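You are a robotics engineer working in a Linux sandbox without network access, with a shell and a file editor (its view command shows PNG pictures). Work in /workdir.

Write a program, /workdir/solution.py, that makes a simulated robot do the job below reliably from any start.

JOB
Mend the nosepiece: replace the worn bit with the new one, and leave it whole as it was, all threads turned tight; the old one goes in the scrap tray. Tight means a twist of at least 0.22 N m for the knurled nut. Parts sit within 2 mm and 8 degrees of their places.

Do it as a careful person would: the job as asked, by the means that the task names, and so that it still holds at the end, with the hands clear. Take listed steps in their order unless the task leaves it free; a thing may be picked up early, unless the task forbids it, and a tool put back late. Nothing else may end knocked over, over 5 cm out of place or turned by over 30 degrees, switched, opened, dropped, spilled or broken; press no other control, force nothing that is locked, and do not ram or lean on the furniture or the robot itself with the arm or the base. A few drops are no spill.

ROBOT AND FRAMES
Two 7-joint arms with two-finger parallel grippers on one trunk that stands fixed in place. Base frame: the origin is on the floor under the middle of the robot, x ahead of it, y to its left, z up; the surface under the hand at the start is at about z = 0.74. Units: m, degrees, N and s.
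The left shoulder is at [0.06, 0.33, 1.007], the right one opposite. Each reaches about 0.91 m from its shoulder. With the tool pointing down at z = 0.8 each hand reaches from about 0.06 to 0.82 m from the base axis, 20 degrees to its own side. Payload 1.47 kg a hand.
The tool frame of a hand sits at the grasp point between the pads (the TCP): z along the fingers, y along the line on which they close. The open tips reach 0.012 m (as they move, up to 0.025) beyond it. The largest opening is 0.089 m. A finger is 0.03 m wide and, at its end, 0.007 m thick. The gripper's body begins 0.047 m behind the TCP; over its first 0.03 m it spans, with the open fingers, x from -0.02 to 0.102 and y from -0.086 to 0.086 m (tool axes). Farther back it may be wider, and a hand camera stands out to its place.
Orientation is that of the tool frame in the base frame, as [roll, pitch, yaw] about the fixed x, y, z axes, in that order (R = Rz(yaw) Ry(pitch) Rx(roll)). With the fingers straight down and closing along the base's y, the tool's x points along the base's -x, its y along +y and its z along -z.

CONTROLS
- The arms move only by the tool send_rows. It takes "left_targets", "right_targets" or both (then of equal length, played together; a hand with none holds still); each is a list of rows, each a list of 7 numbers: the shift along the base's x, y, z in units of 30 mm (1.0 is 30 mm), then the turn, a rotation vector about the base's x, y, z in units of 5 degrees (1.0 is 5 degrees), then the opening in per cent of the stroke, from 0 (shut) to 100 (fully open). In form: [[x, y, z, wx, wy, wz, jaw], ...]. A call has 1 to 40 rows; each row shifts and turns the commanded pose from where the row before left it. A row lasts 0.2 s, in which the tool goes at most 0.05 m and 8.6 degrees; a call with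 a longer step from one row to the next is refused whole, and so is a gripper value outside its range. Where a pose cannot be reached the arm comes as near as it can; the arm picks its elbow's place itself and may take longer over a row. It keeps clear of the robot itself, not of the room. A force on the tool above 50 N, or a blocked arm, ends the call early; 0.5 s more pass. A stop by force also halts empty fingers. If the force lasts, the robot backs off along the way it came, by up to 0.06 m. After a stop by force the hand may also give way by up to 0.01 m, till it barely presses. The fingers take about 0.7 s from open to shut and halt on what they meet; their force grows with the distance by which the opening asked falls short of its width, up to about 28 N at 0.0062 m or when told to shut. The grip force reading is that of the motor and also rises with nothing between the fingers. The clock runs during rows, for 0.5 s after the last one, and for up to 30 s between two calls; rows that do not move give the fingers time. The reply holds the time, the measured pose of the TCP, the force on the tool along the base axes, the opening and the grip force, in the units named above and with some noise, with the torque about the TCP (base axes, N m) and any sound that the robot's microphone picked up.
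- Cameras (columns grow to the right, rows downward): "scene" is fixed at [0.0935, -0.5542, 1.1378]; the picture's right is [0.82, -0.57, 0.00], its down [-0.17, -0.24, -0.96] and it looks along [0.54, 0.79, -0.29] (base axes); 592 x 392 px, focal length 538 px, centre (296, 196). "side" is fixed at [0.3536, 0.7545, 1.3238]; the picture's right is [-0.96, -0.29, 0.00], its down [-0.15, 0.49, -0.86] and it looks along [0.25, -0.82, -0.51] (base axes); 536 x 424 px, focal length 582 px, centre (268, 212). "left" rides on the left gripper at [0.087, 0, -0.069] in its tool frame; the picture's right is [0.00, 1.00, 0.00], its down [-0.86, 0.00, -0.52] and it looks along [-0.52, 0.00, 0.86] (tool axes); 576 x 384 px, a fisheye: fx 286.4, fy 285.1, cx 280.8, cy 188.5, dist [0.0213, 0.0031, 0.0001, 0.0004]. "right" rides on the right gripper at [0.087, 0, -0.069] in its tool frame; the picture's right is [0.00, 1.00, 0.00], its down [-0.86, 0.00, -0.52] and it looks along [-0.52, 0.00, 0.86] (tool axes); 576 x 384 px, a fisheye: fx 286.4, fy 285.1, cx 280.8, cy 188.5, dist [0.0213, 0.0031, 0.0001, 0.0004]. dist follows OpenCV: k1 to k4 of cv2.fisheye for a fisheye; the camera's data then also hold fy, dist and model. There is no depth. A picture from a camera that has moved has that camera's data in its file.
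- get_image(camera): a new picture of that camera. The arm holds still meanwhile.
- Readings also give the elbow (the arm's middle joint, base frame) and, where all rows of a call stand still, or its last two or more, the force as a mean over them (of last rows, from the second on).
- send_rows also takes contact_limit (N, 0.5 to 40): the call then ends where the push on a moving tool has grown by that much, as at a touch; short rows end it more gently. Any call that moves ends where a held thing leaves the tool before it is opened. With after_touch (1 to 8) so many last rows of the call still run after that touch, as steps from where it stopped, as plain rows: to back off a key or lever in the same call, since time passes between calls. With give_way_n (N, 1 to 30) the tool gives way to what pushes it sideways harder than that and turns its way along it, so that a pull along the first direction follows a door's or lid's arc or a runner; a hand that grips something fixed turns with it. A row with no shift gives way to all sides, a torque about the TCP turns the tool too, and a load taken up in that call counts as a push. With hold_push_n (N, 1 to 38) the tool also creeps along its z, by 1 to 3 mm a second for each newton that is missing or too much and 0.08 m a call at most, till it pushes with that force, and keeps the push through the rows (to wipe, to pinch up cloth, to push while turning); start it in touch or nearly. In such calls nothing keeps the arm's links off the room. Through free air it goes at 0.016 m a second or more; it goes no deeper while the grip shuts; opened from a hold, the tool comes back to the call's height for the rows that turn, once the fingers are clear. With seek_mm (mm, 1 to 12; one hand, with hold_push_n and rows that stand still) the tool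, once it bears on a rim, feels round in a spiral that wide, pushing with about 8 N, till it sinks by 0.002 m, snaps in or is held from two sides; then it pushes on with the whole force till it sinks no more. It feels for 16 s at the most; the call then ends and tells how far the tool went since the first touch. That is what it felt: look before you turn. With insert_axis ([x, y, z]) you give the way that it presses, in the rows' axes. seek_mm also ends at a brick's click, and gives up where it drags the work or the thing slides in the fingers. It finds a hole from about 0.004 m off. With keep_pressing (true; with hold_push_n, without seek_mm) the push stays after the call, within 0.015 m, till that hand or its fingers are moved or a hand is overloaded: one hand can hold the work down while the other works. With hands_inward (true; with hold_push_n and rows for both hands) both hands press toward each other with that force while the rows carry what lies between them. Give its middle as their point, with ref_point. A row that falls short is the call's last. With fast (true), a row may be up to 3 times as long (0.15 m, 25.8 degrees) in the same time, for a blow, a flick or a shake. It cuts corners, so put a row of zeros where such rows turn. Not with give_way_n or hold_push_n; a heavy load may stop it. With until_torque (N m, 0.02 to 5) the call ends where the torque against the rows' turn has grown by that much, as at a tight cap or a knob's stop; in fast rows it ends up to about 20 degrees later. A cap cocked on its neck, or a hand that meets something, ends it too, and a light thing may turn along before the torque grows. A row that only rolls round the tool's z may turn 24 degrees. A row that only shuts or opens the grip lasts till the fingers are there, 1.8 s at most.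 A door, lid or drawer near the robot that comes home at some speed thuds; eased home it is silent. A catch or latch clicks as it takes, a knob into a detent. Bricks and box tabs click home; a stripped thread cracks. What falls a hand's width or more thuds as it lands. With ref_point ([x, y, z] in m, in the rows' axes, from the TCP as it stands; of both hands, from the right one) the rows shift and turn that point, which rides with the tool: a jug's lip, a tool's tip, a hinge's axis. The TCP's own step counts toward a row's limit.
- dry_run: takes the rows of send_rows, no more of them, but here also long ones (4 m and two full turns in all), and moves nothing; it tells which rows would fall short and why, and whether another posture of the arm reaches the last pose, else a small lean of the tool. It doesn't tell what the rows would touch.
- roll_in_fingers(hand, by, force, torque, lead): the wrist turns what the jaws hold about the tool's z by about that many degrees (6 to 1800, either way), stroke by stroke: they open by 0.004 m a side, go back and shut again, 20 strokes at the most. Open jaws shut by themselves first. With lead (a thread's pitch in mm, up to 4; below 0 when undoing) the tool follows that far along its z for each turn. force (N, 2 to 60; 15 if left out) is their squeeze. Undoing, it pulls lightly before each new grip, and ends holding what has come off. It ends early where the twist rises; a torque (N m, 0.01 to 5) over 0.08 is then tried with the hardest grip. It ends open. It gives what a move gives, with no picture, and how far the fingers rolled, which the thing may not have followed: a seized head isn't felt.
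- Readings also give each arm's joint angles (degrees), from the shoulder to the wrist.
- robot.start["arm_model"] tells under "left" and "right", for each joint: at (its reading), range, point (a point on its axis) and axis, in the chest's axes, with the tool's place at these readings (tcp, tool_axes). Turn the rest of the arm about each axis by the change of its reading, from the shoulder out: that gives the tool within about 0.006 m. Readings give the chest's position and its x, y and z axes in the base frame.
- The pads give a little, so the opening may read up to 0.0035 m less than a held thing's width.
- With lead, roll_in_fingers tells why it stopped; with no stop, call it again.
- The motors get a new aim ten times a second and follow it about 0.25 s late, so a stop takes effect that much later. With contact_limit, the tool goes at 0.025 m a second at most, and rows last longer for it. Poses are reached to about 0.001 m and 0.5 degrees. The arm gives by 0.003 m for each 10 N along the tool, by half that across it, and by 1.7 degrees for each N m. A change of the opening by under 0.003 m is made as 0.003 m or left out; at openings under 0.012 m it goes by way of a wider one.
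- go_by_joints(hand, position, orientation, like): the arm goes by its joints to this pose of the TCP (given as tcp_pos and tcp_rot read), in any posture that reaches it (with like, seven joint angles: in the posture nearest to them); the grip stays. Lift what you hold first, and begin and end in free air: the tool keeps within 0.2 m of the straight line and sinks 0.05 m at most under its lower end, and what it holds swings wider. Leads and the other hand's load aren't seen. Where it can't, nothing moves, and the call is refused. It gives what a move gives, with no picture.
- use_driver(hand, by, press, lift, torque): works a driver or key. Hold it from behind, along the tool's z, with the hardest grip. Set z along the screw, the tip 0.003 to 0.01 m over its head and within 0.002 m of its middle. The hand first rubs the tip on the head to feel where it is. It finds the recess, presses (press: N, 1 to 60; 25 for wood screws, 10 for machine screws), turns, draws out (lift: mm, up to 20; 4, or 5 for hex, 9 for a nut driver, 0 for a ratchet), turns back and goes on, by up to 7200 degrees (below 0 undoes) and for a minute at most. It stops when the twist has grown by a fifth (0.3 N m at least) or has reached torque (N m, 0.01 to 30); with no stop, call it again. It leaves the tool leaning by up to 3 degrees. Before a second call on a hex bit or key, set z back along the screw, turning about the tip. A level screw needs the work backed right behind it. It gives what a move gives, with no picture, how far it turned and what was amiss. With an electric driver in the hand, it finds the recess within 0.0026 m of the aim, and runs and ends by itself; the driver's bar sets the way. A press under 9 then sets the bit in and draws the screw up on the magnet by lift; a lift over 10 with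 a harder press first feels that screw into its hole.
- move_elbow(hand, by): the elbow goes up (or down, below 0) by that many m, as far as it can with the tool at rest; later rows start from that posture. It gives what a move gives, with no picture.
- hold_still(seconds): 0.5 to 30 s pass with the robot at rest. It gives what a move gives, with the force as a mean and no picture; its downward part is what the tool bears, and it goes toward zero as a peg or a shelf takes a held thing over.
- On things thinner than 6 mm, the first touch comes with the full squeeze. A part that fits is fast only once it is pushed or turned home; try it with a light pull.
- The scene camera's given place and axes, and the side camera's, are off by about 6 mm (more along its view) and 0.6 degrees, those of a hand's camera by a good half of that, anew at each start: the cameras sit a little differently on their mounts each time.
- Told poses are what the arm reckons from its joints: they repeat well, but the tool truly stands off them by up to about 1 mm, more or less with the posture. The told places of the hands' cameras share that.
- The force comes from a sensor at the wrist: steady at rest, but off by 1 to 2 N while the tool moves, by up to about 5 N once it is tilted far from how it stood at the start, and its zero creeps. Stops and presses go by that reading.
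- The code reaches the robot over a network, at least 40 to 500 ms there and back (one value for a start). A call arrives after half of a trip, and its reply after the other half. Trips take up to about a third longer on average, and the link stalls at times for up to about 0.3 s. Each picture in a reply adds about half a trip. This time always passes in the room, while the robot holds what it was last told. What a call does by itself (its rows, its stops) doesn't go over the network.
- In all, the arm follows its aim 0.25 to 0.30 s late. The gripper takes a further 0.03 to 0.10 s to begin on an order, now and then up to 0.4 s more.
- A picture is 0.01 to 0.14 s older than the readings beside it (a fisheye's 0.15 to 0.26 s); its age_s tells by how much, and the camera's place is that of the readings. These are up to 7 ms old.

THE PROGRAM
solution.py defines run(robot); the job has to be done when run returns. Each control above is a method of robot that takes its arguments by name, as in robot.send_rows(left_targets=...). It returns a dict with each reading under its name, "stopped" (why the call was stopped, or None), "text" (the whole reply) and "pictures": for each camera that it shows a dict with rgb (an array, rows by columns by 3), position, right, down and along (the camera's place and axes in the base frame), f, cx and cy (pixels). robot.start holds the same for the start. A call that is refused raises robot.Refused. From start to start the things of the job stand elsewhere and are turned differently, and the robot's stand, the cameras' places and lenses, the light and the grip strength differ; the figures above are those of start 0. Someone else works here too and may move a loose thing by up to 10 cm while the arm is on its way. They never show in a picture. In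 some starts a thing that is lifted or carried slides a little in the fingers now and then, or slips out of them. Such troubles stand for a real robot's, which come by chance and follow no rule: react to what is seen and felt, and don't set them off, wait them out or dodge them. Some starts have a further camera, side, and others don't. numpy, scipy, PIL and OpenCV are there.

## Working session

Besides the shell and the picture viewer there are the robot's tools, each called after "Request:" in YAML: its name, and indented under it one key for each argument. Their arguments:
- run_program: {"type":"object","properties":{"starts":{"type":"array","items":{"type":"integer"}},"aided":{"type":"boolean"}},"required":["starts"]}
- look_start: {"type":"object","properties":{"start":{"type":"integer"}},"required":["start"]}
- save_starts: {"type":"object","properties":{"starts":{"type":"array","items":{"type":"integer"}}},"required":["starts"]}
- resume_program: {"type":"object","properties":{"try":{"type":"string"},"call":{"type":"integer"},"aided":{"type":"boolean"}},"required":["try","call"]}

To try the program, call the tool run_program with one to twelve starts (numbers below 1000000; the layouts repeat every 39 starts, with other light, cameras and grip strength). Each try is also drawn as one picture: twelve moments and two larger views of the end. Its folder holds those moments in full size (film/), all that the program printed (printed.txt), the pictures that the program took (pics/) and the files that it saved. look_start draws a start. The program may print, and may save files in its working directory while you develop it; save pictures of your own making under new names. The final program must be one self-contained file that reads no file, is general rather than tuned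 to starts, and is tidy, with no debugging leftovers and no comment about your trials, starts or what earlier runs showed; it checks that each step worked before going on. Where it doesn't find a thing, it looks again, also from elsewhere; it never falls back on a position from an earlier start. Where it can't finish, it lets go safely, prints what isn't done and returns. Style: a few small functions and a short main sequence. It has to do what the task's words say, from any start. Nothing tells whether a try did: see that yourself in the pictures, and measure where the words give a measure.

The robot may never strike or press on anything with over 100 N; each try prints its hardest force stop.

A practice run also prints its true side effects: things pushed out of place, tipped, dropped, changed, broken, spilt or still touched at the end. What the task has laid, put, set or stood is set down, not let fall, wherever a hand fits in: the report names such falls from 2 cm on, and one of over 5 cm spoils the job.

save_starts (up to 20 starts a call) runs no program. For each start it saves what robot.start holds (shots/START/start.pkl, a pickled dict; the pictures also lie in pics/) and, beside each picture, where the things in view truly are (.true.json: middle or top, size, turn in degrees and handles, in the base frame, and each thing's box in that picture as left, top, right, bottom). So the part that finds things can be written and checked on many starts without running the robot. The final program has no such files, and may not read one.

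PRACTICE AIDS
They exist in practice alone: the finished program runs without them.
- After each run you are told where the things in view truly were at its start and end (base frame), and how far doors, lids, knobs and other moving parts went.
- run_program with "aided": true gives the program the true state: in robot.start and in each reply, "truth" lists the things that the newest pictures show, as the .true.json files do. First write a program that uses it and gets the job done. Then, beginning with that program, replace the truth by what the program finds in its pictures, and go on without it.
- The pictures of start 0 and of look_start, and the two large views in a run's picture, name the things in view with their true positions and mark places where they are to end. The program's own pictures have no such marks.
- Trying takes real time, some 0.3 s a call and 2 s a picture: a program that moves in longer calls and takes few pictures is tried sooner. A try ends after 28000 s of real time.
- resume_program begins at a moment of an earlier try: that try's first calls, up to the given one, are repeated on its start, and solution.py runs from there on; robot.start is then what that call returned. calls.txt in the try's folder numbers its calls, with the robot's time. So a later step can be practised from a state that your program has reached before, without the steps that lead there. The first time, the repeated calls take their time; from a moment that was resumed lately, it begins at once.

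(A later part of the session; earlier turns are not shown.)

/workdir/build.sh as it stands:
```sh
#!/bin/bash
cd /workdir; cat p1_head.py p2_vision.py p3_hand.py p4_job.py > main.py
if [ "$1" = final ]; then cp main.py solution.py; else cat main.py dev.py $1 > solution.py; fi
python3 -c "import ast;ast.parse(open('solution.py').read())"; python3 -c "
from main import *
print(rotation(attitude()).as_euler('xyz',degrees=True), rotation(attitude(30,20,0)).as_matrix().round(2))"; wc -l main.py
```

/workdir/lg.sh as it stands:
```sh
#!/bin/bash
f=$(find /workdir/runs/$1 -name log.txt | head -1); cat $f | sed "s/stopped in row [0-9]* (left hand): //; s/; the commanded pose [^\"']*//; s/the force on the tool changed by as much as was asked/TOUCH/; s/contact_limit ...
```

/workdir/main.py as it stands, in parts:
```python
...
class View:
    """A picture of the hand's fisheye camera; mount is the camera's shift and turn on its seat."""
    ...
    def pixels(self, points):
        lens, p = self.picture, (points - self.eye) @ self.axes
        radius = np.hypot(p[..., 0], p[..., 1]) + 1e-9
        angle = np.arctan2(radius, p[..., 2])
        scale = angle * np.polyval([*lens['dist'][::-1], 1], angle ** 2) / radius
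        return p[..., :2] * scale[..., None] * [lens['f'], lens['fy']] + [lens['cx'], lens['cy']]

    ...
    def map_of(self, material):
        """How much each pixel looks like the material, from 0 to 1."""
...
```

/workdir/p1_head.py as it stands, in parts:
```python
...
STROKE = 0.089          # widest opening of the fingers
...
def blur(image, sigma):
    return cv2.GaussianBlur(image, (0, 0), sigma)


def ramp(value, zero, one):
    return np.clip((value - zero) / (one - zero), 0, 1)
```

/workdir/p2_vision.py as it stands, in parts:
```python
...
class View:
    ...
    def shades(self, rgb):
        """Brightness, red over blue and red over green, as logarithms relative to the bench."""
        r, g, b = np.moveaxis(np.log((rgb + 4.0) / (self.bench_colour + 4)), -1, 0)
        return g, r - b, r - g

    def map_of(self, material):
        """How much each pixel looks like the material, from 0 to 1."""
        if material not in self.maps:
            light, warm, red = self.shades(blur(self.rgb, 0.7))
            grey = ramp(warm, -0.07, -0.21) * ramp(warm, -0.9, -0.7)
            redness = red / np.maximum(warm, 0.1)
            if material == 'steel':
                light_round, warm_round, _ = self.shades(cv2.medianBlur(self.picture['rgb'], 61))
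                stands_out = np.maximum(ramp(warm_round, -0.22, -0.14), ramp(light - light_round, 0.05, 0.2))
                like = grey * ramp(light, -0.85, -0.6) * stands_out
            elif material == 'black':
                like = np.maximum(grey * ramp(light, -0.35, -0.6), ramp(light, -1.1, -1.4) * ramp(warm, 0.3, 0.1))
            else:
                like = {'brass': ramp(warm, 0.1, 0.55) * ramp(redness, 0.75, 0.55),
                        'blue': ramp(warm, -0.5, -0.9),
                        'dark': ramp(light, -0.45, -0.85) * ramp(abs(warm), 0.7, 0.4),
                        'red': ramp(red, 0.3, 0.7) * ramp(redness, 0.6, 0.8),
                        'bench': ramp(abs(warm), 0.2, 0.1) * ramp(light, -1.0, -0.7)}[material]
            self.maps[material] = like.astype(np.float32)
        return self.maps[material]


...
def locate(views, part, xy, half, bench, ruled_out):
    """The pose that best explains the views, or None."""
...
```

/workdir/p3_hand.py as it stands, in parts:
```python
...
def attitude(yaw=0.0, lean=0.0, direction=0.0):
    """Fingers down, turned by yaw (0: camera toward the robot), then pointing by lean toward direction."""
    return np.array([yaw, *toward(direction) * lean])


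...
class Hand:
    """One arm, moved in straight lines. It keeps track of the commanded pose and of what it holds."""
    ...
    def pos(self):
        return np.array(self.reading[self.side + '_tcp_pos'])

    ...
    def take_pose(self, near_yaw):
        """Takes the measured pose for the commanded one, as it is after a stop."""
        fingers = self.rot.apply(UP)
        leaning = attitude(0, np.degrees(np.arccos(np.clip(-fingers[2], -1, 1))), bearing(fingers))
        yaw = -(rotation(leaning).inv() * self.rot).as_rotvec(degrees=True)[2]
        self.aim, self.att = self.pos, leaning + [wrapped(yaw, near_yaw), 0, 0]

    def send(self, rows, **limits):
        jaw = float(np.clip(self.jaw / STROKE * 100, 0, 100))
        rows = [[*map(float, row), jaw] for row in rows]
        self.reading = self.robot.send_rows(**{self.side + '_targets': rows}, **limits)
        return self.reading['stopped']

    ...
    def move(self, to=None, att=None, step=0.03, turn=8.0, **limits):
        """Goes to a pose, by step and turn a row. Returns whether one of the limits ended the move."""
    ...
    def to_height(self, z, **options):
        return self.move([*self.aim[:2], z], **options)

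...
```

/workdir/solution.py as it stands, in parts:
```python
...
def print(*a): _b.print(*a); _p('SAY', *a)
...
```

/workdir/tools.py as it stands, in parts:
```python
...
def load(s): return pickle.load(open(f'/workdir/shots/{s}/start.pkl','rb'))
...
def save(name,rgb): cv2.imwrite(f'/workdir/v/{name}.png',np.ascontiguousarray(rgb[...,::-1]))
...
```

```bash
cd /workdir && ./lg.sh 025_start3 | cut -c1-230 | sed -n '43,62p;78,92p;175,186p;515,560p'; ./lg.sh 025_start0 | cut -c1-230 | tail -30; ls runs/025_start3 runs/025_start3/film
```

```text
   > close_on jaw head [0.6328 0.0551 0.8784] [-1.5 0. 0. ] 0.022
     #42 62.0 11r [0.6331, 0.0548, 0.9593] [-1.4 0.1 -0.1] F [0.1, -0.2, 0.2] Tz 0.01 op 0.0384 0.1 
     #43 63.0 1r [0.6331, 0.0548, 0.9594] [-1.2 0.1 -0.1] F [0.0, -0.2, 0.1] Tz 0.01 op 0.038 0.0 
     #44 68.1 21r cl=3 [0.6331, 0.0547, 0.8775] [-1.2 0.1 -0.1] F [-0.1, -0.2, 0.4] Tz 0.01 op 0.038 0.1 
     #45 69.5 1r [0.6331, 0.0552, 0.8772] [-1.2 0.1 -0.1] F [0.1, -0.1, 0.3] Tz 0.02 op 0.022 27.9 
   < close_on True 
   #46 71.7 7r [0.6331, 0.0554, 0.9025] [-1.2 0.1 -0.1] F [0.0, -0.2, -0.5] Tz 0.01 op 0.022 28.3 ['heard: pop']
   #47 73.8 6r [0.6331, 0.0546, 0.959] [-1.3 0.1 -0.1] F [0.1, -0.3, -0.7] Tz 0.01 op 0.022 28.1 
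   #48 74.9 1r [0.6332, 0.0545, 0.9587] [ 0.1 0.1 -0.1] F [0.1, -0.2, -0.4] Tz 0.01 op 0.022 28.1 
   > free_spot [0.5028 0.2651]
     #49 78.4 13r [0.5027, 0.2652, 0.9587] [ 0.1 0.1 -0.1] F [-0.1, -0.3, -0.3] Tz 0.01 op 0.022 27.6 
     #50 79.4 1r [0.5031, 0.2654, 0.9589] [ 0.1 0.1 -0.1] F [0.0, -0.3, -0.2] Tz 0.01 op 0.022 27.9 
   < free_spot [0.5028 0.2651] 
   > set_down [0.5028 0.2651]
     #52 81.0 1r [0.5031, 0.2654, 0.9589] [ 0.1 0.1 -0.1] F [0.0, -0.2, -0.3] Tz 0.01 op 0.022 28.1 
     #53 82.4 7r [0.503, 0.266, 0.9025] [ 0.2 0.1 -0.1] F [0.1, -0.2, 0.4] Tz 0.01 op 0.0 21.1 ['heard: thud', 'the held thing left the tool']
     ! set_down Slipped('the jaw head slipped out of the fingers')
SAY the jaw head slipped out of the fingers; picking it up again
   #54 83.9 1r [0.5029, 0.266, 0.9023] [ 0.1 0.1 -0.1] F [-0.2, -0.2, 0.0] Tz 0.01 op 0.038 0.1 
   > feel_top jaw head
     > close_on jaw head [0.517 0.3019 0.7644] [189.0068 0. 0. ] 0.038
       #69 108.7 7r [0.5172, 0.3022, 0.9589] [189. 0.2 -0.1] F [-0.1, -0.3, 0.0] Tz 0.01 op 0.054 0.1 
       #70 109.8 1r [0.5172, 0.3019, 0.9591] [189.1 0.2 -0.1] F [0.0, -0.3, 0.0] Tz 0.01 op 0.054 0.1 
       #71 111.4 4r [0.517, 0.3016, 0.8585] [189. 0. 0.] F [0.2, -0.3, -0.1] Tz 0.01 op 0.054 0.0 
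       #72 117.5 27r cl=3 [0.5172, 0.3019, 0.7623] [189. 0.1 0. ] F [-0.2, 0.0, 1.1] Tz -0.01 op 0.054 0.0 ["TOUCH's line, as far along as the tool go"]
       #73 118.5 1r [0.517, 0.3017, 0.7654] [189. 0.1 0. ] F [0.1, 0.0, 0.0] Tz 0.01 op 0.054 0.0 
       #74 119.7 1r [0.517, 0.3017, 0.7651] [189. 0.1 0. ] F [0.1, -0.1, 0.1] Tz 0.0 op 0.0364 28.1 
     < close_on True 
     > tip_over
       #75 122.0 7r [0.517, 0.3012, 0.7907] [189. 0.1 0. ] F [-0.1, -0.3, -0.5] Tz 0.0 op 0.0364 27.9 
       #76 123.9 17r [0.5173, 0.3018, 0.8529] [189. 0.1 0. ] F [-0.1, -0.3, 0.0] Tz 0.01 op 0.0 15.3 ['the held thing left the tool']
       ! tip_over Slipped('the jaw head slipped out of the fingers')
     ! fetch Slipped('the jaw head slipped out of the fingers')
SAY the jaw head slipped out of the fingers; picking it up again
   #77 125.4 1r [0.5172, 0.3017, 0.8528] [189. 0.1 0. ] F [0.0, -0.3, 0.0] Tz 0.01 op 0.038 0.0 
     > close_on jaw head [0.3878 0.0272 0.7684] [190.2207 0. -0. ] 0.022
       #145 259.9 7r [0.3883, 0.0274, 0.9595] [190.4 -0.1 -0.2] F [0.1, -0.4, 0.1] Tz 0.01 op 0.0384 0.1 
       #146 260.9 1r [0.3884, 0.0273, 0.9595] [190.3 -0.1 -0.1] F [-0.1, -0.3, -0.1] Tz 0.0 op 0.0384 0.0 
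       #147 262.6 4r [0.3883, 0.0276, 0.8593] [190.3 -0.2 -0.1] F [-0.2, -0.4, 0.1] Tz 0.0 op 0.0384 0.1 
       #148 268.1 23r cl=3 [0.3882, 0.0276, 0.7671] [190.3 -0.2 -0.1] F [-0.3, -0.4, 0.0] Tz 0.0 op 0.0384 0.1 
       #149 269.5 1r [0.3882, 0.0275, 0.7673] [190.3 -0.1 -0.1] F [-0.2, -0.5, 0.1] Tz 0.01 op 0.022 27.8 
     < close_on True 
     #150 271.8 7r [0.3879, 0.0278, 0.7923] [190.3 -0.1 -0.1] F [-0.1, -0.2, -0.7] Tz 0.0 op 0.022 28.0 
     #151 276.0 17r [0.388, 0.0278, 0.9587] [190.3 -0.1 -0.1] F [-0.1, -0.3, -0.5] Tz 0.0 op 0.022 27.6 
   #152 277.5 9r [0.3881, 0.0275, 0.9591] [110.1 -0. 0.1] F [0.0, -0.3, -0.2] Tz 0.0 op 0.0 20.9 ['heard: thud', 'the held thing left the tool']
SAY the jaw head slipped out of the fingers; picking it up again
   #153 279.0 1r [0.3881, 0.0275, 0.9591] [110.2 -0. 0.1] F [-0.2, -0.4, 0.0] Tz 0.0 op 0.038 0.0 
 > put_on guide tube
   > fetch guide tube
     > find guide tube
       #422 849.7 5r [0.6325, 0.0554, 0.9596] [0.2 0.2 0.2] F [-0.3, -0.3, -0.3] Tz 0.0 op 0.008 0.0 
       #423 851.9 7r [0.5018, 0.1946, 0.9597] [ 0.1 -0. 0.1] F [0.0, -0.6, 0.4] Tz 0.0 op 0.0884 0.1 
       #424 853.0 1r [0.5022, 0.1942, 0.9597] [ 0.1 -0.1 0.1] F [0.0, -0.3, 0.3] Tz 0.0 op 0.0884 0.1 
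       #426 855.5 6r [0.503, 0.1944, 0.9599] [120. 0.1 0. ] F [0.4, -0.5, 0.0] Tz 0.0 op 0.0884 0.2 
       #427 856.5 1r [0.5032, 0.1941, 0.9597] [119.8 0. 0.1] F [0.0, -0.6, 0.2] Tz 0.0 op 0.0884 0.1 
       #429 859.0 6r [0.5031, 0.1943, 0.9597] [240.2 -0.1 -0. ] F [-0.1, -0.4, 0.3] Tz 0.0 op 0.0884 0.1 
       #430 860.0 1r [0.5032, 0.1944, 0.9597] [239.9 -0.1 -0. ] F [-0.1, -0.4, 0.3] Tz 0.0 op 0.0884 0.1 
LOCATE guide tube 0.04 m 0.77 [0.5025 0.1946 0.7669] [0. 0. 0.] err [-0.5 -0.4 -0.1] guide tube [0.503, 0.195, 0.767] y-87.0 t0 @860.0 0.5s
     > close_on guide tube [0.5025 0.1946 0.7824] [ 0. 0. -0.] 0.0187
       #432 864.1 11r [0.5027, 0.1944, 0.9599] [-0.4 0.1 -0.3] F [0.0, -0.6, 0.3] Tz 0.0 op 0.0344 0.0 
       #433 865.2 1r [0.5025, 0.1942, 0.9599] [-0.2 0.1 -0.3] F [0.0, -0.5, 0.3] Tz 0.0 op 0.0344 0.0 
       #434 866.8 4r [0.5022, 0.1946, 0.8594] [-0.2 0.1 -0.3] F [-0.2, -0.2, 0.3] Tz 0.0 op 0.0344 0.0 
       #435 871.6 20r cl=3 [0.5024, 0.1947, 0.7833] [-0.2 0.1 -0.3] F [0.2, -0.4, 0.5] Tz 0.0 op 0.0344 0.1 
       #436 873.1 1r [0.5025, 0.1947, 0.7836] [-0.2 0.1 -0.2] F [0.2, 0.1, 0.6] Tz 0.0 op 0.0188 27.5 
     < close_on True 
     #437 875.3 7r [0.5027, 0.1947, 0.8089] [-0.2 0.1 -0.3] F [0.1, -0.5, 0.0] Tz 0.0 op 0.0164 1.3 
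     #438 879.4 16r [0.5023, 0.1948, 0.9613] [-0.2 0.1 -0.3] F [-0.1, -0.3, -0.6] Tz 0.0 op 0.0124 27.8 
   #439 882.2 10r [0.632, 0.0544, 0.9596] [-0.2 0.1 -0.2] F [0.1, -0.4, -0.3] Tz 0.0 op 0.0124 27.5 
   > insert [0.6328 0.0551 0.8504]
     #440 889.2 38r cl=3 [0.6331, 0.0543, 0.8768] [-0.2 0.1 -0.3] F [0.2, -0.3, 0.4] Tz 0.0 op 0.0124 27.8 ["TOUCH's line, as far along as the tool go"]
     #441 906.6 5r hold_push_n=6 seek_mm=2.5 [0.6299, 0.0533, 0.8766] [-0.9 0.6 0.3] F [2.4, 2.0, 6.0] Tz 0.05 op 0.0128 28.1 ['the left tool went since the first touch: [-0.0027, -0.0011, -0.0002]']
     #442 908.0 10r cl=3 [0.6301, 0.0534, 0.8765] [-0.4 0.6 0.5] F [1.1, -0.1, 0.7] Tz 0.01 op 0.0128 28.3 ["TOUCH's line, as far along as the tool got"]
     #443 925.5 5r hold_push_n=6 seek_mm=2.5 [0.6322, 0.0538, 0.8753] [0.7 0.6 0.6] F [-0.8, 2.6, 5.9] Tz -0.01 op 0.0128 27.8 ['the left tool went since the first touch: [0.0018, 0.0003, -0.0011]']
     #444 926.8 9r cl=3 [0.6324, 0.0536, 0.8753] [0.2 0.8 0.7] F [0.5, 0.1, 0.4] Tz 0.01 op 0.0128 27.6 ["TOUCH's line, as far along as the tool got"]
     #445 944.2 5r hold_push_n=6 seek_mm=4 [0.635, 0.0559, 0.8761] [-0.6 0.5 0.1] F [-3.3, -1.7, 5.9] Tz 0.02 op 0.0128 28.1 ['the left tool went since the first touch: [0.0025, 0.0024, 0.0006]']
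     #446 945.5 10r cl=3 [0.6349, 0.0558, 0.8761] [-0.7 0.6 0.1] F [0.3, -0.2, 0.1] Tz 0.01 op 0.0128 28.0 ["TOUCH's line, as far along as the tool got"]
     #447 963.0 5r hold_push_n=6 seek_mm=6 [0.6274, 0.0571, 0.8767] [-0.7 0.8 -0.8] F [1.9, -5.9, 4.6] Tz 0.02 op 0.0128 27.6 ['the left tool went since the first touch: [-0.0077, 0.0014, 0.0006]']
   #448 964.7 1r [0.6274, 0.0572, 0.8767] [-0.7 0.8 -0.8] F [0.1, -0.3, 0.0] Tz 0.01 op 0.0291 0.1 
   > feel_top guide tube
     #449 966.5 5r [0.6269, 0.0625, 0.9542] [-0.7 0.2 0.1] F [-0.1, -0.1, -0.1] Tz 0.01 op 0.0291 0.1 
     ! feel_top Trouble('the arm does not reach its pose')
   ! put_on Trouble('the arm does not reach its pose')
SAY Stopped: the arm does not reach its pose. Not done: put on the guide tube; put on the knurled nut; tighten the nut; put on the jaw head.
 > withdraw
   #450 967.5 1r [0.6271, 0.0627, 0.9596] [-0.7 0.2 0.1] F [0.2, -0.3, 0.0] Tz 0.01 op 0.0291 0.1 
   #451 970.2 9r [0.4498, 0.2504, 0.9589] [ 0.1 0. -0.1] F [-0.3, -0.1, 0.1] Tz 0.02 op 0.0888 0.1 
     #153 294.4 22r cl=2.5 [0.6347, 0.1046, 0.9024] [-0.1 -0.2 -0.2] F [-0.1, -0.1, 0.7] Tz -0.01 op 0.0 22.9 ["TOUCH's line, as far along as the tool go"]
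     #154 295.2 1r [0.6337, 0.1057, 0.9064] [-0.1 -0.2 -0.2] F [-0.2, -0.3, -0.3] Tz -0.01 op 0.0 22.5 
   < feel_top 0.8774 
   > close_on worn bit [0.6227 0.1049 0.8487] [ 0. 45. 0.] 0.006
     #155 296.5 3r [0.6337, 0.1054, 0.9592] [-0.1 -0.2 -0.2] F [-0.1, -0.1, -0.5] Tz -0.01 op 0.0 22.8 
     #156 298.4 6r [0.6214, 0.1044, 0.9588] [ 0. 44.8 0.1] F [-0.5, 1.1, 0.3] Tz -0.09 op 0.022 0.1 
     #157 299.3 1r [0.6221, 0.1047, 0.9592] [ 0.1 44.7 0.2] F [-0.5, 1.1, 0.9] Tz -0.09 op 0.022 0.1 
     #158 305.5 28r cl=3 [0.6226, 0.1042, 0.8476] [ 0.1 44.8 0.2] F [-0.6, 1.3, 1.1] Tz -0.1 op 0.022 0.1 
     #159 306.6 1r [0.6227, 0.1045, 0.8471] [ 0. 44.7 0.1] F [-0.3, 1.6, 1.3] Tz -0.1 op 0.0059 27.4 
   < close_on True 
   #160 308.7 7r [0.6222, 0.1045, 0.8725] [ 0. 44.7 0.1] F [-0.7, 1.4, 0.5] Tz -0.12 op 0.0059 27.0 
   #161 311.2 9r [0.6219, 0.1046, 0.9591] [ 0. 44.7 0.1] F [-0.7, 1.1, 0.6] Tz -0.08 op 0.0059 27.0 
   > find_tray
     #162 314.1 10r [0.5352, -0.0648, 0.9592] [30.3 0. -0.2] F [-0.5, -0.4, 0.0] Tz -0.01 op 0.0059 27.4 
     #163 315.1 1r [0.5355, -0.0645, 0.959] [30.3 0. -0.2] F [-0.5, -0.3, -0.4] Tz -0.01 op 0.0059 27.1 
   < find_tray [ 0.543 -0.0951] scrap tray [0.543, -0.095, 0.754] y-90.0 t0 @315.1
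   #165 319.5 17r [0.5372, -0.0858, 0.9583] [119.8 19.9 -35. ] F [0.0, 0.3, -0.5] Tz 0.0 op 0.0059 27.3 
   > set_down [ 0.5378 -0.0862]
     #166 320.4 1r [0.5374, -0.0859, 0.9588] [119.8 19.9 -35. ] F [0.0, 0.1, -0.3] Tz 0.01 op 0.0059 27.7 
     #167 322.1 5r [0.538, -0.0859, 0.8665] [119.8 19.9 -35. ] F [-0.3, 0.0, -0.2] Tz 0.04 op 0.0059 27.7 
     #168 329.3 39r cl=2.5 [0.5381, -0.086, 0.7726] [119.8 19.9 -35. ] F [-0.2, 0.2, 0.5] Tz 0.03 op 0.0059 27.4 ["TOUCH's line, as far along as the tool go"]
     #169 330.4 1r [0.538, -0.086, 0.7729] [119.7 19.8 -35. ] F [-0.8, 0.0, 0.8] Tz 0.03 op 0.022 0.0 
     #170 333.1 10r [0.5381, -0.0859, 0.9597] [119.8 19.8 -34.9] F [-0.1, -0.1, -0.1] Tz 0.02 op 0.022 0.1 
   > find worn bit
     #171 337.8 21r [0.5379, -0.0854, 0.9596] [12.3 2. -3.9] F [-0.5, -0.1, -0.1] Tz -0.01 op 0.0889 0.1 
     ! find Trouble('the arm does not reach its pose')
   ! scrap_worn_bit Trouble('the arm does not reach its pose')
SAY Stopped: the arm does not reach its pose. Not done: lay the worn bit in the scrap tray; put on the new bit; put on the return spring; put on the guide tube; put on the knurled nut; tighten the nut; put on the jaw head.
 > withdraw
   #172 340.8 12r [0.4495, 0.2506, 0.9594] [-0.2 0.3 -0.4] F [-0.7, -0.1, -0.2] Tz -0.02 op 0.0889 0.0 
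runs/025_start3:
calls.txt
film
film.png
finds.pkl
log.txt
pics
printed.txt
solution.py

runs/025_start3/film:
00_0s.png
01_37s.png
02_74s.png
03_111s.png
04_162s.png
05_235s.png
06_293s.png
07_404s.png
08_557s.png
09_699s.png
10_818s.png
11_970s.png
```

```bash
cd /workdir && sed -n '446,452p' runs/025_start3/calls.txt | cut -c1-400; echo; sed -n '168,173p' runs/025_start0/calls.txt | cut -c1-400; ./lg.sh 025_start3 | cut -c1-230 | sed -n '109,122p;148,166p;311,316p'
```

```text
446 945.5 s send_rows
447 963.0 s send_rows
448 964.7 s send_rows
449 966.5 s send_rows
450 967.5 s send_rows
451 970.2 s send_rows

168 329.3 s send_rows
169 330.4 s send_rows
170 333.1 s send_rows
171 337.8 s send_rows
172 340.8 s send_rows
     > close_on jaw head [0.5143 0.3036 0.7644] [189.8542 0. 0. ] 0.038
       #92 153.1 3r [0.5147, 0.3036, 0.9589] [189.8 -0.2 -0.1] F [-0.1, -0.3, 0.1] Tz 0.01 op 0.054 0.0 
       #93 154.2 1r [0.5147, 0.3036, 0.9588] [190. -0.2 -0.1] F [-0.2, -0.2, 0.1] Tz 0.01 op 0.054 0.1 
       #94 155.8 4r [0.5153, 0.3034, 0.8589] [190. -0.2 -0.1] F [0.0, -0.3, 0.1] Tz 0.0 op 0.054 0.1 
       #95 161.8 27r cl=3 [0.5142, 0.3035, 0.7624] [190. -0.2 -0.1] F [-0.5, -0.3, 0.8] Tz 0.02 op 0.054 0.3 ["TOUCH's line, as far along as the tool go"]
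       #96 162.9 1r [0.5142, 0.3036, 0.7657] [190. -0.1 -0.1] F [0.0, -0.3, -0.2] Tz 0.0 op 0.054 0.0 
       #97 164.3 1r [0.5141, 0.3036, 0.7655] [190. -0.2 -0.1] F [-0.1, 0.0, -0.2] Tz 0.0 op 0.0369 27.6 
     < close_on True 
     > tip_over
       #98 166.5 7r [0.5146, 0.3038, 0.7901] [190. -0.1 -0.1] F [-0.1, -0.3, -0.7] Tz 0.0 op 0.0369 27.5 
       #99 168.1 17r [0.5151, 0.3036, 0.8332] [190. -0.1 -0.1] F [-0.2, -0.2, -0.2] Tz 0.0 op 0.0 22.3 ['the held thing left the tool']
       ! tip_over Slipped('the jaw head slipped out of the fingers')
     ! fetch Slipped('the jaw head slipped out of the fingers')
SAY the jaw head slipped out of the fingers; picking it up again
     > tip_over
       #121 213.1 7r [0.5153, 0.3189, 0.7901] [181.6 0. -0.1] F [-0.2, -0.2, -0.6] Tz 0.0 op 0.0364 28.0 
       #122 217.3 17r [0.5149, 0.319, 0.9591] [181.6 0.1 -0.1] F [-0.1, -0.3, -0.5] Tz 0.0 op 0.036 26.7 
       #123 218.4 1r [0.515, 0.319, 0.9587] [179.9 0.1 -0.1] F [0.0, -0.3, -0.7] Tz 0.0 op 0.036 26.0 
       > free_spot [0.3828 0.0351] 0.085 (0.05, 0.22)
         #124 222.4 16r [0.3818, 0.0349, 0.9586] [179.8 0.1 -0. ] F [-0.2, -0.2, -0.6] Tz 0.0 op 0.036 26.3 
         #125 223.5 1r [0.3819, 0.0354, 0.9587] [179.9 0.1 -0.1] F [-0.2, -0.2, -0.6] Tz 0.0 op 0.036 26.1 
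       < free_spot [0.3828 0.0351] 
       #127 225.8 5r [0.3828, 0.0354, 0.9589] [80. -0. -0.1] F [0.0, -0.3, -0.4] Tz 0.0 op 0.036 26.2 
       #128 228.6 10r [0.3829, 0.0345, 0.8694] [ 80. -12.5 -71.1] F [-0.2, -0.4, -0.8] Tz 0.01 op 0.036 26.8 
       > set_down [0.3828 0.0349 0.8694]
         #129 231.3 9r [0.3824, 0.0355, 0.9584] [ 80. -12.7 -71. ] F [-0.2, -0.3, -1.0] Tz 0.02 op 0.036 26.2 
         #130 232.3 1r [0.3826, 0.0354, 0.9592] [ 80.1 -12.6 -71. ] F [-0.2, -0.2, -1.0] Tz 0.02 op 0.036 26.6 
         #131 234.6 7r [0.3836, 0.0348, 0.827] [ 80.1 -12.5 -71. ] F [-0.1, -0.2, -0.9] Tz 0.01 op 0.036 26.7 
         #132 239.8 26r cl=2.5 [0.3828, 0.035, 0.7671] [ 80.1 -12.5 -70.9] F [-0.2, -1.3, -0.6] Tz -0.02 op 0.036 26.6 ["TOUCH's line, as far along as the tool go"]
         #133 241.3 1r [0.3828, 0.0351, 0.7672] [ 80.1 -12.5 -70.9] F [-0.1, -0.3, 0.0] Tz 0.01 op 0.052 0.0 
         #134 244.1 10r [0.3823, 0.0354, 0.9594] [ 80.2 -12.5 -70.9] F [-0.2, -0.3, -0.5] Tz 0.03 op 0.052 0.0 
       #135 246.6 joints [0.5198, 0.0999, 1.0198] [ 0. -0.1 0. ] F [-0.4, -0.4, 0.0] Tz 0.02 op 0.052 0.0 
[59.8, 8.7, -35.9, 99.6, 5.3, 73.6, -157.3]
   > set_down [0.5028 0.1251]
     #261 502.8 1r [0.503, 0.1251, 0.9602] [-0.3 0.3 -0. ] F [0.1, -0.5, -0.1] Tz 0.0 op 0.0352 26.2 
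     #262 505.0 8r [0.5027, 0.1245, 0.821] [-0.3 0.2 -0. ] F [0.0, -0.3, 0.6] Tz 0.0 op 0.0 21.5 ['heard: thud', 'the held thing left the tool']
     ! set_down Slipped('the knurled nut slipped out of the fingers')
SAY the knurled nut slipped out of the fingers; picking it up again
   #263 506.4 1r [0.5024, 0.1247, 0.8209] [-0.3 0.2 -0. ] F [0.0, -0.4, 0.2] Tz 0.01 op 0.052 0.2 
```

```bash
cd /workdir && cat > e1.py <<'EOF'
def run(robot):
    h = Hand(robot, 'left')
    def show(tag):
        r = h.reading
        print(tag, r['time_s'], r['left_tcp_pos'], r['left_tcp_rot'], r['left_joint angles'], r['left_elbow'], r['stopped'])
    show('start')
    h.jaw = h.opening
    if h.pos[1] < 0:
        h.take_pose(120); print(h.att); h.jaw = STROKE
        try: h.move([*h.aim[:2], 0.96], attitude(0), turn=23)
        except Trouble as e: print(e)
    else:
        try: h.to_height(0.96, step=0.02)
        except Trouble as e: print(e)
    print(h.reading['text']); show('after')
    for i in range(3):
        h.send([[0]*6]*3); show('still')
EOF
cat p1_head.py p2_vision.py p3_hand.py e1.py > solution.py
```

```text
(no output)
```

Request:
resume_program:
  try: "025_start0"
  call: 170

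```text
start 0: the program ran to its end; ended at 341 s after 4 calls; force stops 0; side effects: none; picture: runs/026_start0/film.png
truly, at the start (base frame, m): new bit middle [0.672, -0.038, 0.789], turned -97.0 degrees; guide tube middle [0.633, 0.105, 0.835], turned -90.0 degrees; knurled nut middle [0.633, 0.105, 0.814], turned -90.0 degrees; jaw head middle [0.641, 0.105, 0.872], turned -90.0 degrees; scrap tray top [0.543, -0.095, 0.744], turned -90.0 degrees; scrap tray middle [0.543, -0.095, 0.754], turned -90.0 degrees
truly, at the end (base frame, m): new bit middle [0.672, -0.038, 0.789], turned -97.0 degrees; return spring middle [0.503, 0.105, 0.751], turned 146.0 degrees; guide tube middle [0.504, 0.244, 0.767], turned -90.0 degrees; knurled nut middle [0.504, 0.175, 0.749], turned -101.0 degrees; jaw head middle [0.511, 0.314, 0.761], turned -90.0 degrees; worn bit middle [0.54, -0.092, 0.748], turned 29.0 degrees; scrap tray top [0.543, -0.095, 0.744], turned -90.0 degrees; scrap tray middle [0.543, -0.095, 0.754], turned -90.0 degrees; kitting board middle [0.669, -0.063, 0.749], turned -97.0 degrees; leaflet middle [0.841, 0.182, 0.873], turned -85.0 degrees; kitting board middle [0.633, 0.295, 0.748], turned -90.0 degrees
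start 333.1 [0.5382, -0.086, 0.9597] [179.9, -40.1, -60.2] [147.1, -70.2, -87.6, 111.6, -86.3, 47.3, 24.8] [0.3189, 0.435, 1.1089] None
[119.76350411  19.83434653 -34.85135592]
the arm does not reach its pose
time_s: 337.6
left_tcp_pos: [0.5372, -0.0854, 0.9594]
left_tcp_rot: [-175.8, 1.4, -167.3]
left_ft_force: [-0.4, -0.3, -0.2]
left_torque: [0.03, -0.06, 0.0]
left_opening: 0.0889
left_gripper_force: 0.0
left_joint angles: [175.2, -64.2, -91.1, 75.0, -65.7, 91.1, -96.2]
left_elbow: [0.328, 0.2998, 1.1339]
left hand out of reach, approached as far as the arm can: row 19 (row 19: joint 1 at its end (1 is at the shoulder); short by 0.0 m and 6.0 degrees)
right_tcp_pos: [0.3001, -0.4505, 1.1005]
right_tcp_rot: [-180.0, 0.1, -180.0]
right_ft_force: [0.7, -0.7, 0.3]
right_torque: [0.12, 0.11, 0.01]
right_opening: 0.0889
right_gripper_force: 0.2
right_joint angles: [46.8, -61.5, -35.9, 126.2, -32.6, 107.0, -162.8]
right_elbow: [-0.0801, -0.524, 1.184]
left joints allow a turn about the tool's z of: [80.0, -270.0]
chest position: [-0.0, -0.0001, 1.007]
chest axes: [[1.0, 0.0, 0.0], [0.0, 1.0, 0.0], [0.0, 0.0, 1.0]]
after 337.6 [0.5372, -0.0854, 0.9594] [-175.8, 1.4, -167.3] [175.2, -64.2, -91.1, 75.0, -65.7, 91.1, -96.2] [0.328, 0.2998, 1.1339] None
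still 338.9 [0.5374, -0.0853, 0.9595] [-175.7, 1.4, -167.2] [175.1, -64.2, -91.0, 75.1, -65.7, 91.1, -96.1] [0.328, 0.2998, 1.1339] None
still 340.1 [0.5374, -0.0853, 0.9595] [-175.7, 1.4, -167.2] [175.1, -64.2, -91.0, 75.1, -65.7, 91.1, -96.1] [0.328, 0.2998, 1.1339] None
still 341.4 [0.5374, -0.0853, 0.9595] [-175.7, 1.4, -167.2] [175.1, -64.2, -91.0, 75.1, -65.7, 91.1, -96.1] [0.328, 0.2998, 1.1339] None
```

Request:
resume_program:
  try: "025_start3"
  call: 448

```text
start 3: the program ran to its end; ended at 971 s after 4 calls; force stops 0; side effects: none; picture: runs/027_start3/film.png
truly, at the start (base frame, m): new bit middle [0.757, 0.037, 0.789], turned -80.0 degrees; guide tube middle [0.633, 0.055, 0.835], turned -90.0 degrees; knurled nut middle [0.633, 0.055, 0.814], turned -90.0 degrees; jaw head middle [0.641, 0.055, 0.872], turned -90.0 degrees; scrap tray top [0.543, -0.145, 0.744], turned -90.0 degrees; scrap tray middle [0.543, -0.145, 0.754], turned -90.0 degrees
truly, at the end (base frame, m): new bit middle [0.633, 0.055, 0.837], turned -84.0 degrees; guide tube middle [0.633, 0.055, 0.835], turned -72.0 degrees; knurled nut middle [0.504, 0.125, 0.749], turned 105.0 degrees; jaw head middle [0.512, 0.264, 0.761], turned -90.0 degrees; worn bit middle [0.541, -0.145, 0.748], turned 30.0 degrees; scrap tray top [0.543, -0.145, 0.744], turned -90.0 degrees; kitting board middle [0.761, 0.013, 0.749], turned -80.0 degrees; kitting board middle [0.633, 0.245, 0.748], turned -90.0 degrees; scrap tray middle [0.543, -0.145, 0.754], turned -90.0 degrees; leaflet middle [0.917, 0.072, 0.873], turned -91.0 degrees
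start 964.7 [0.6274, 0.0571, 0.8765] [-179.2, 0.8, 179.3] [17.4, 35.4, 10.8, 83.4, -6.7, 60.7, -151.3] [0.2589, 0.2571, 1.2161] None
the arm does not reach its pose
time_s: 966.5
left_tcp_pos: [0.6265, 0.0629, 0.9542]
left_tcp_rot: [179.9, 0.1, 179.3]
left_ft_force: [-0.2, 0.0, -0.4]
left_torque: [-0.01, -0.04, 0.01]
left_opening: 0.0291
left_gripper_force: 0.0
left_joint angles: [17.2, 32.5, 11.6, 74.9, -6.6, 73.1, -151.8]
left_elbow: [0.249, 0.261, 1.2259]
right_tcp_pos: [0.2998, -0.4494, 1.0995]
right_tcp_rot: [-180.0, 0.0, 179.7]
right_ft_force: [0.3, -0.6, 0.2]
right_torque: [0.07, 0.06, 0.01]
right_opening: 0.0888
right_gripper_force: 0.2
right_joint angles: [54.7, -66.5, -36.7, 125.5, -36.1, 111.5, -156.5]
right_elbow: [-0.0599, -0.5539, 1.1629]
left joints allow a turn about the tool's z of: [30.0, -350.0]
chest position: [0.0, -0.0, 1.0069]
chest axes: [[1.0, 0.0, 0.0], [0.0, 1.0, 0.0], [0.0, 0.0, 1.0]]
after 966.5 [0.6265, 0.0629, 0.9542] [179.9, 0.1, 179.3] [17.2, 32.5, 11.6, 74.9, -6.6, 73.1, -151.8] [0.249, 0.261, 1.2259] None
still 967.9 [0.6267, 0.0628, 0.9546] [179.9, 0.1, 179.3] [17.2, 32.5, 11.6, 74.9, -6.6, 73.2, -151.8] [0.249, 0.261, 1.2259] None
still 969.4 [0.6267, 0.0628, 0.9546] [179.9, 0.1, 179.3] [17.2, 32.5, 11.6, 74.9, -6.6, 73.2, -151.8] [0.249, 0.261, 1.2259] None
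still 970.8 [0.6267, 0.0628, 0.9546] [179.9, 0.1, 179.3] [17.2, 32.5, 11.6, 74.9, -6.6, 73.2, -151.8] [0.249, 0.261, 1.2259] None
```

```bash
cd /workdir && cat ov.py tools.py | head -80; cat > t7.py <<'EOF'
import pickle, sys, numpy as np, cv2
import main as M
from tools import save
F = pickle.load(open('runs/025_start3/finds.pkl','rb'))
for f in F:
    if f['part']=='worn bit':
        vs=[M.View(p,f['mount'],f['colour']) for p in f['pics']]
        rows=[]
        for v in vs:
            u,w=v.pixels(np.array(f['truth']['worn bit']['centre'])).astype(int)
            c=lambda im: cv2.resize(im[max(w-70,0):w+70,u-90:u+90],None,fx=3,fy=3,interpolation=cv2.INTER_CUBIC)
            rows.append(np.vstack([c(v.picture['rgb']),c(np.repeat((v.map_of('dark')*255).astype(np.uint8)[...,None],3,2))]))
        save(np.hstack(rows),'wb') if True else 0
EOF
python3 t7.py
```

```text
import numpy as np, cv2
def overlay(M, view, pose, half=45, k=4, material=None):
    px=view.pixels(pose.place(M.outline(pose.part))); c=np.round(view.pixels(pose.middle)).astype(int)
    T=np.float32([[k,0,(half-c[0])*k+(k-1)/2],[0,k,(half-c[1])*k+(k-1)/2]])
    a=cv2.warpAffine(np.clip(view.rgb/view.bench_colour*[160,150,125],0,255).astype(np.uint8),T,(2*half*k,)*2,flags=cv2.INTER_CUBIC)
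    b=cv2.warpAffine(np.uint8(view.map_of(material or pose.part.material)*255),T,(2*half*k,)*2); b=np.dstack([b]*3)
    for p in px:
        h=cv2.convexHull(np.round(p*k+T[:,2]).astype(np.int32))
        for im in (a,b): cv2.polylines(im,[h],True,(255,0,255),1)
    return np.vstack([a,b])
import pickle, json, numpy as np, cv2, glob, os
def load(s): return pickle.load(open(f'/workdir/shots/{s}/start.pkl','rb'))
def truth(s):
    d={}
    for f in glob.glob(f'/workdir/shots/{s}/pics/*.true.json'):
        for t in json.load(open(f))['things']:
            if 'centre' in t: d[t['name']]=t
    return d
def save(name,rgb): cv2.imwrite(f'/workdir/v/{name}.png',np.ascontiguousarray(rgb[...,::-1]))
def grid(ims,n):
    h=max(i.shape[0] for i in ims); w=max(i.shape[1] for i in ims)
    r=(len(ims)+n-1)//n
    o=np.zeros((r*h,n*w,3),np.uint8)
    for k,i in enumerate(ims): o[k//n*h:k//n*h+i.shape[0],k%n*w:k%n*w+i.shape[1]]=i
    return o
def pic(path):
    p=json.load(open(path[:-4]+'.json')); p['rgb']=cv2.imread(path)[...,::-1].copy(); return p
def project(p,P):
    P=np.asarray(P,float); d=P-np.array(p['position']); x,y,z=d@np.array(p['right']),d@np.array(p['down']),d@np.array(p['along'])
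    if p.get('model')=='fisheye':
        r=np.hypot(x,y)+1e-12; th=np.arctan2(r,z); k=p['dist']; t2=th*th
        s=th*(1+t2*(k[0]+t2*(k[1]+t2*(k[2]+t2*k[3]))))/r
        return np.stack([p['cx']+p['f']*x*s,p['cy']+p['fy']*y*s],-1)
    return np.stack([p['cx']+p['f']*x/z,p['cy']+p['f']*y/z],-1)
def warp(p,o,ex,ey,nx,ny):
    u,v=np.meshgrid(np.arange(nx),np.arange(ny))
    P=np.array(o)+u[...,None]*np.array(ex)+v[...,None]*np.array(ey)
    uv=project(p,P).astype(np.float32)
    return cv2.remap(p['rgb'],uv[...,0],uv[...,1],cv2.INTER_CUBIC)
def top(p,c,z,half=0.1,res=0.00025,step=0.01):
    n=int(2*half/res)
    im=warp(p,[c[0]+half,c[1]+half,z],[0,-res,0],[-res,0,0],n,n)
    for k in np.arange(-half,half+1e-9,step):
        i=int(round((half-k)/res))
        cv2.line(im,(i,0),(i,6),(255,255,0),1);cv2.line(im,(0,i),(6,i),(255,255,0),1)
        cv2.putText(im,f'{k*1000:.0f}',(i-8,18),0,0.3,(255,255,0));cv2.putText(im,f'{k*1000:.0f}',(8,i+3),0,0.3,(255,255,0))
    return im
def elev(p,c,z0,z1,half=0.03,res=0.0002):
    d=np.array(c)-np.array(p['position'][:2]); d/=np.linalg.norm(d); r=np.array([d[1],-d[0],0])
    im=warp(p,np.array([c[0],c[1],z1])-r*half,r*res,[0,0,-res],int(2*half/res),int((z1-z0)/res))
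    for z in np.arange(z0,z1,0.005):
        i=int(round((z1-z)/res)); cv2.line(im,(0,i),(6,i),(255,255,0),1); cv2.putText(im,f'{z*1000:.0f}',(8,i+3),0,0.3,(255,255,0))
    for k in np.arange(-half,half,0.005):
        i=int(round((half+k)/res)); cv2.line(im,(i,0),(i,6 if abs(k)>1e-6 else 16),(255,255,0),1)
    return imTraceback (most recent call last):
  File "/workdir/t7.py", line 13, in <module>
    save(np.hstack(rows),'wb') if True else 0
    ~~~~^^^^^^^^^^^^^^^^^^^^^^
  File "/workdir/tools.py", line 9, in save
    def save(name,rgb): cv2.imwrite(f'/workdir/v/{name}.png',np.ascontiguousarray(rgb[...,::-1]))
                                                                                  ~~~^^^^^^^^^^
TypeError: string indices must be integers, not 'tuple'
```

```bash
cd /workdir && sed -i "s/save(np.hstack(rows),'wb') if True else 0/save('wb',np.hstack(rows))/" t7.py && python3 t7.py
```

```text
(no output)
```

View /workdir/v/wb.png

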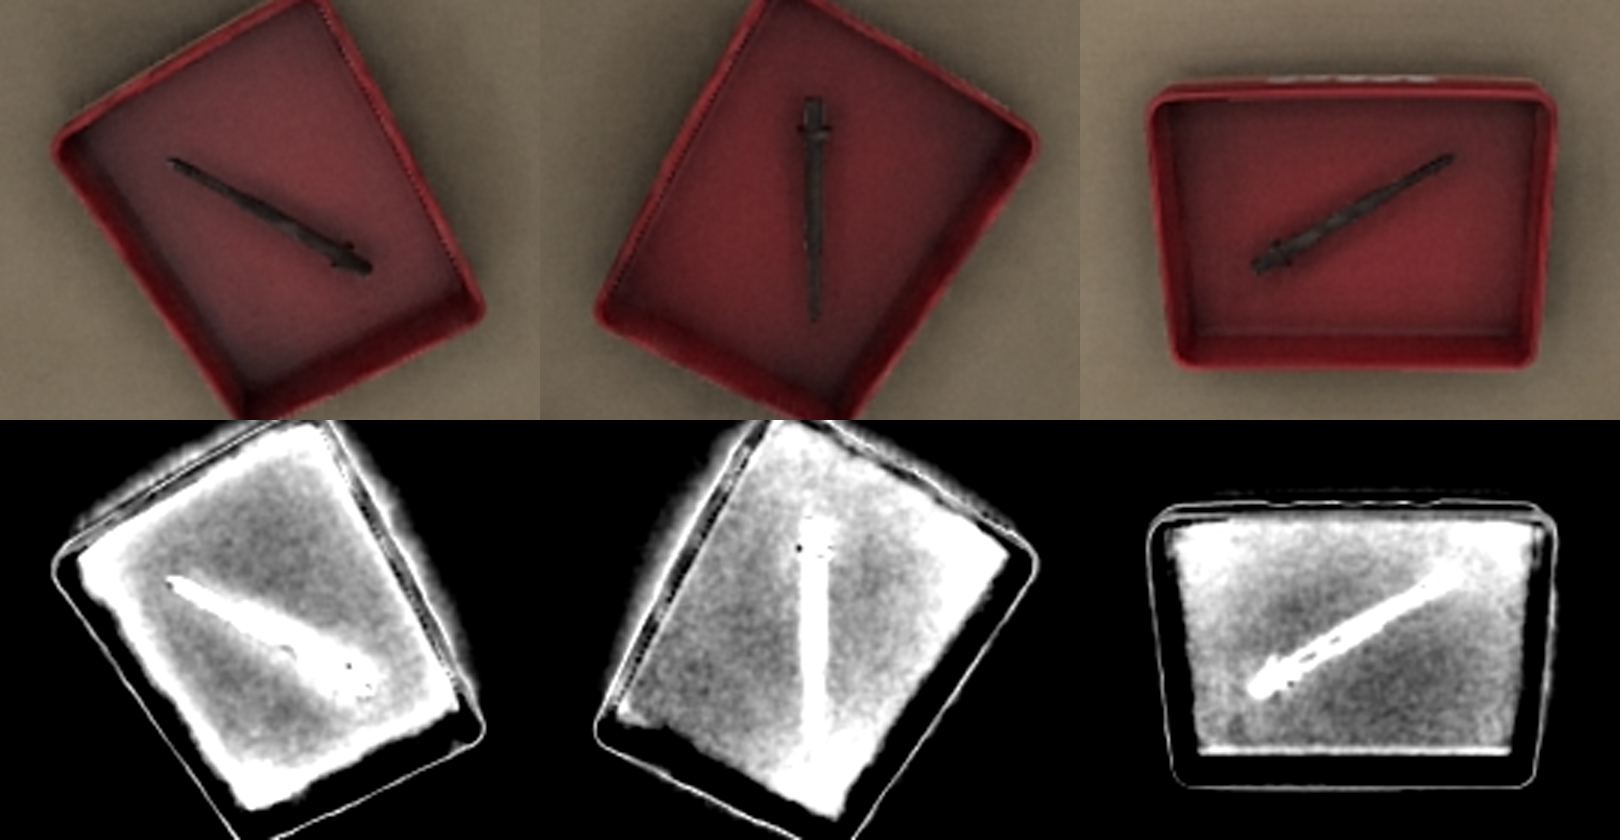

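```bash
cd /workdir && python3 - <<'EOF'
import re
s=open('p2_vision.py').read()
old=s[s.index("            light, warm, red = self.shades(blur(self.rgb, 0.7))"):s.index("            self.maps[material] = like")]
new='''            light, warm, red = self.shades(blur(self.rgb, 0.7))
            grey = ramp(warm, -0.07, -0.21) * ramp(warm, -0.9, -0.7)
            redness = red / np.maximum(warm, 0.1)
            if material == 'steel':
                light_round, warm_round, _ = self.shades(cv2.medianBlur(self.picture['rgb'], 61))
                stands_out = np.maximum(ramp(warm_round, -0.22, -0.14), ramp(light - light_round, 0.05, 0.2))
                like = grey * ramp(light, -0.85, -0.6) * stands_out
            elif material == 'dark':
                light_round, _, red_round = self.shades(cv2.medianBlur(self.picture['rgb'], 21))
                like = ramp(light_round + red_round - light - red, 0.2, 0.45) * ramp(red, 0.5, 0.3)
            else:
                like = {'brass': ramp(warm, 0.1, 0.55) * ramp(redness, 0.75, 0.55),
                        'black': np.maximum(grey * ramp(light, -0.35, -0.6),
                                            ramp(light, -1.1, -1.4) * ramp(warm, 0.3, 0.1)),
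                        'blue': ramp(warm, -0.5, -0.9),
                        'red': ramp(red, 0.3, 0.7) * ramp(redness, 0.6, 0.8),
                        'bench': ramp(abs(warm), 0.2, 0.1) * ramp(light, -1.0, -0.7)}[material]
'''
open('p2_vision.py','w').write(s.replace(old,new))
EOF
./build.sh >/dev/null; cat >> t7.py <<'EOF'
        p=M.locate(vs,M.WORN_BIT,f['xy'],0.04,f['bench'],lambda p:False); print(p.match,p.values,f['truth']['worn bit']['centre'])
EOF
python3 t7.py
```

```text
0.538058 [ 5.39923214e-01 -1.43594643e-01  7.46900000e-01  3.00080939e+02
  8.25000000e+01  0.00000000e+00] [0.541, -0.145, 0.748]
```

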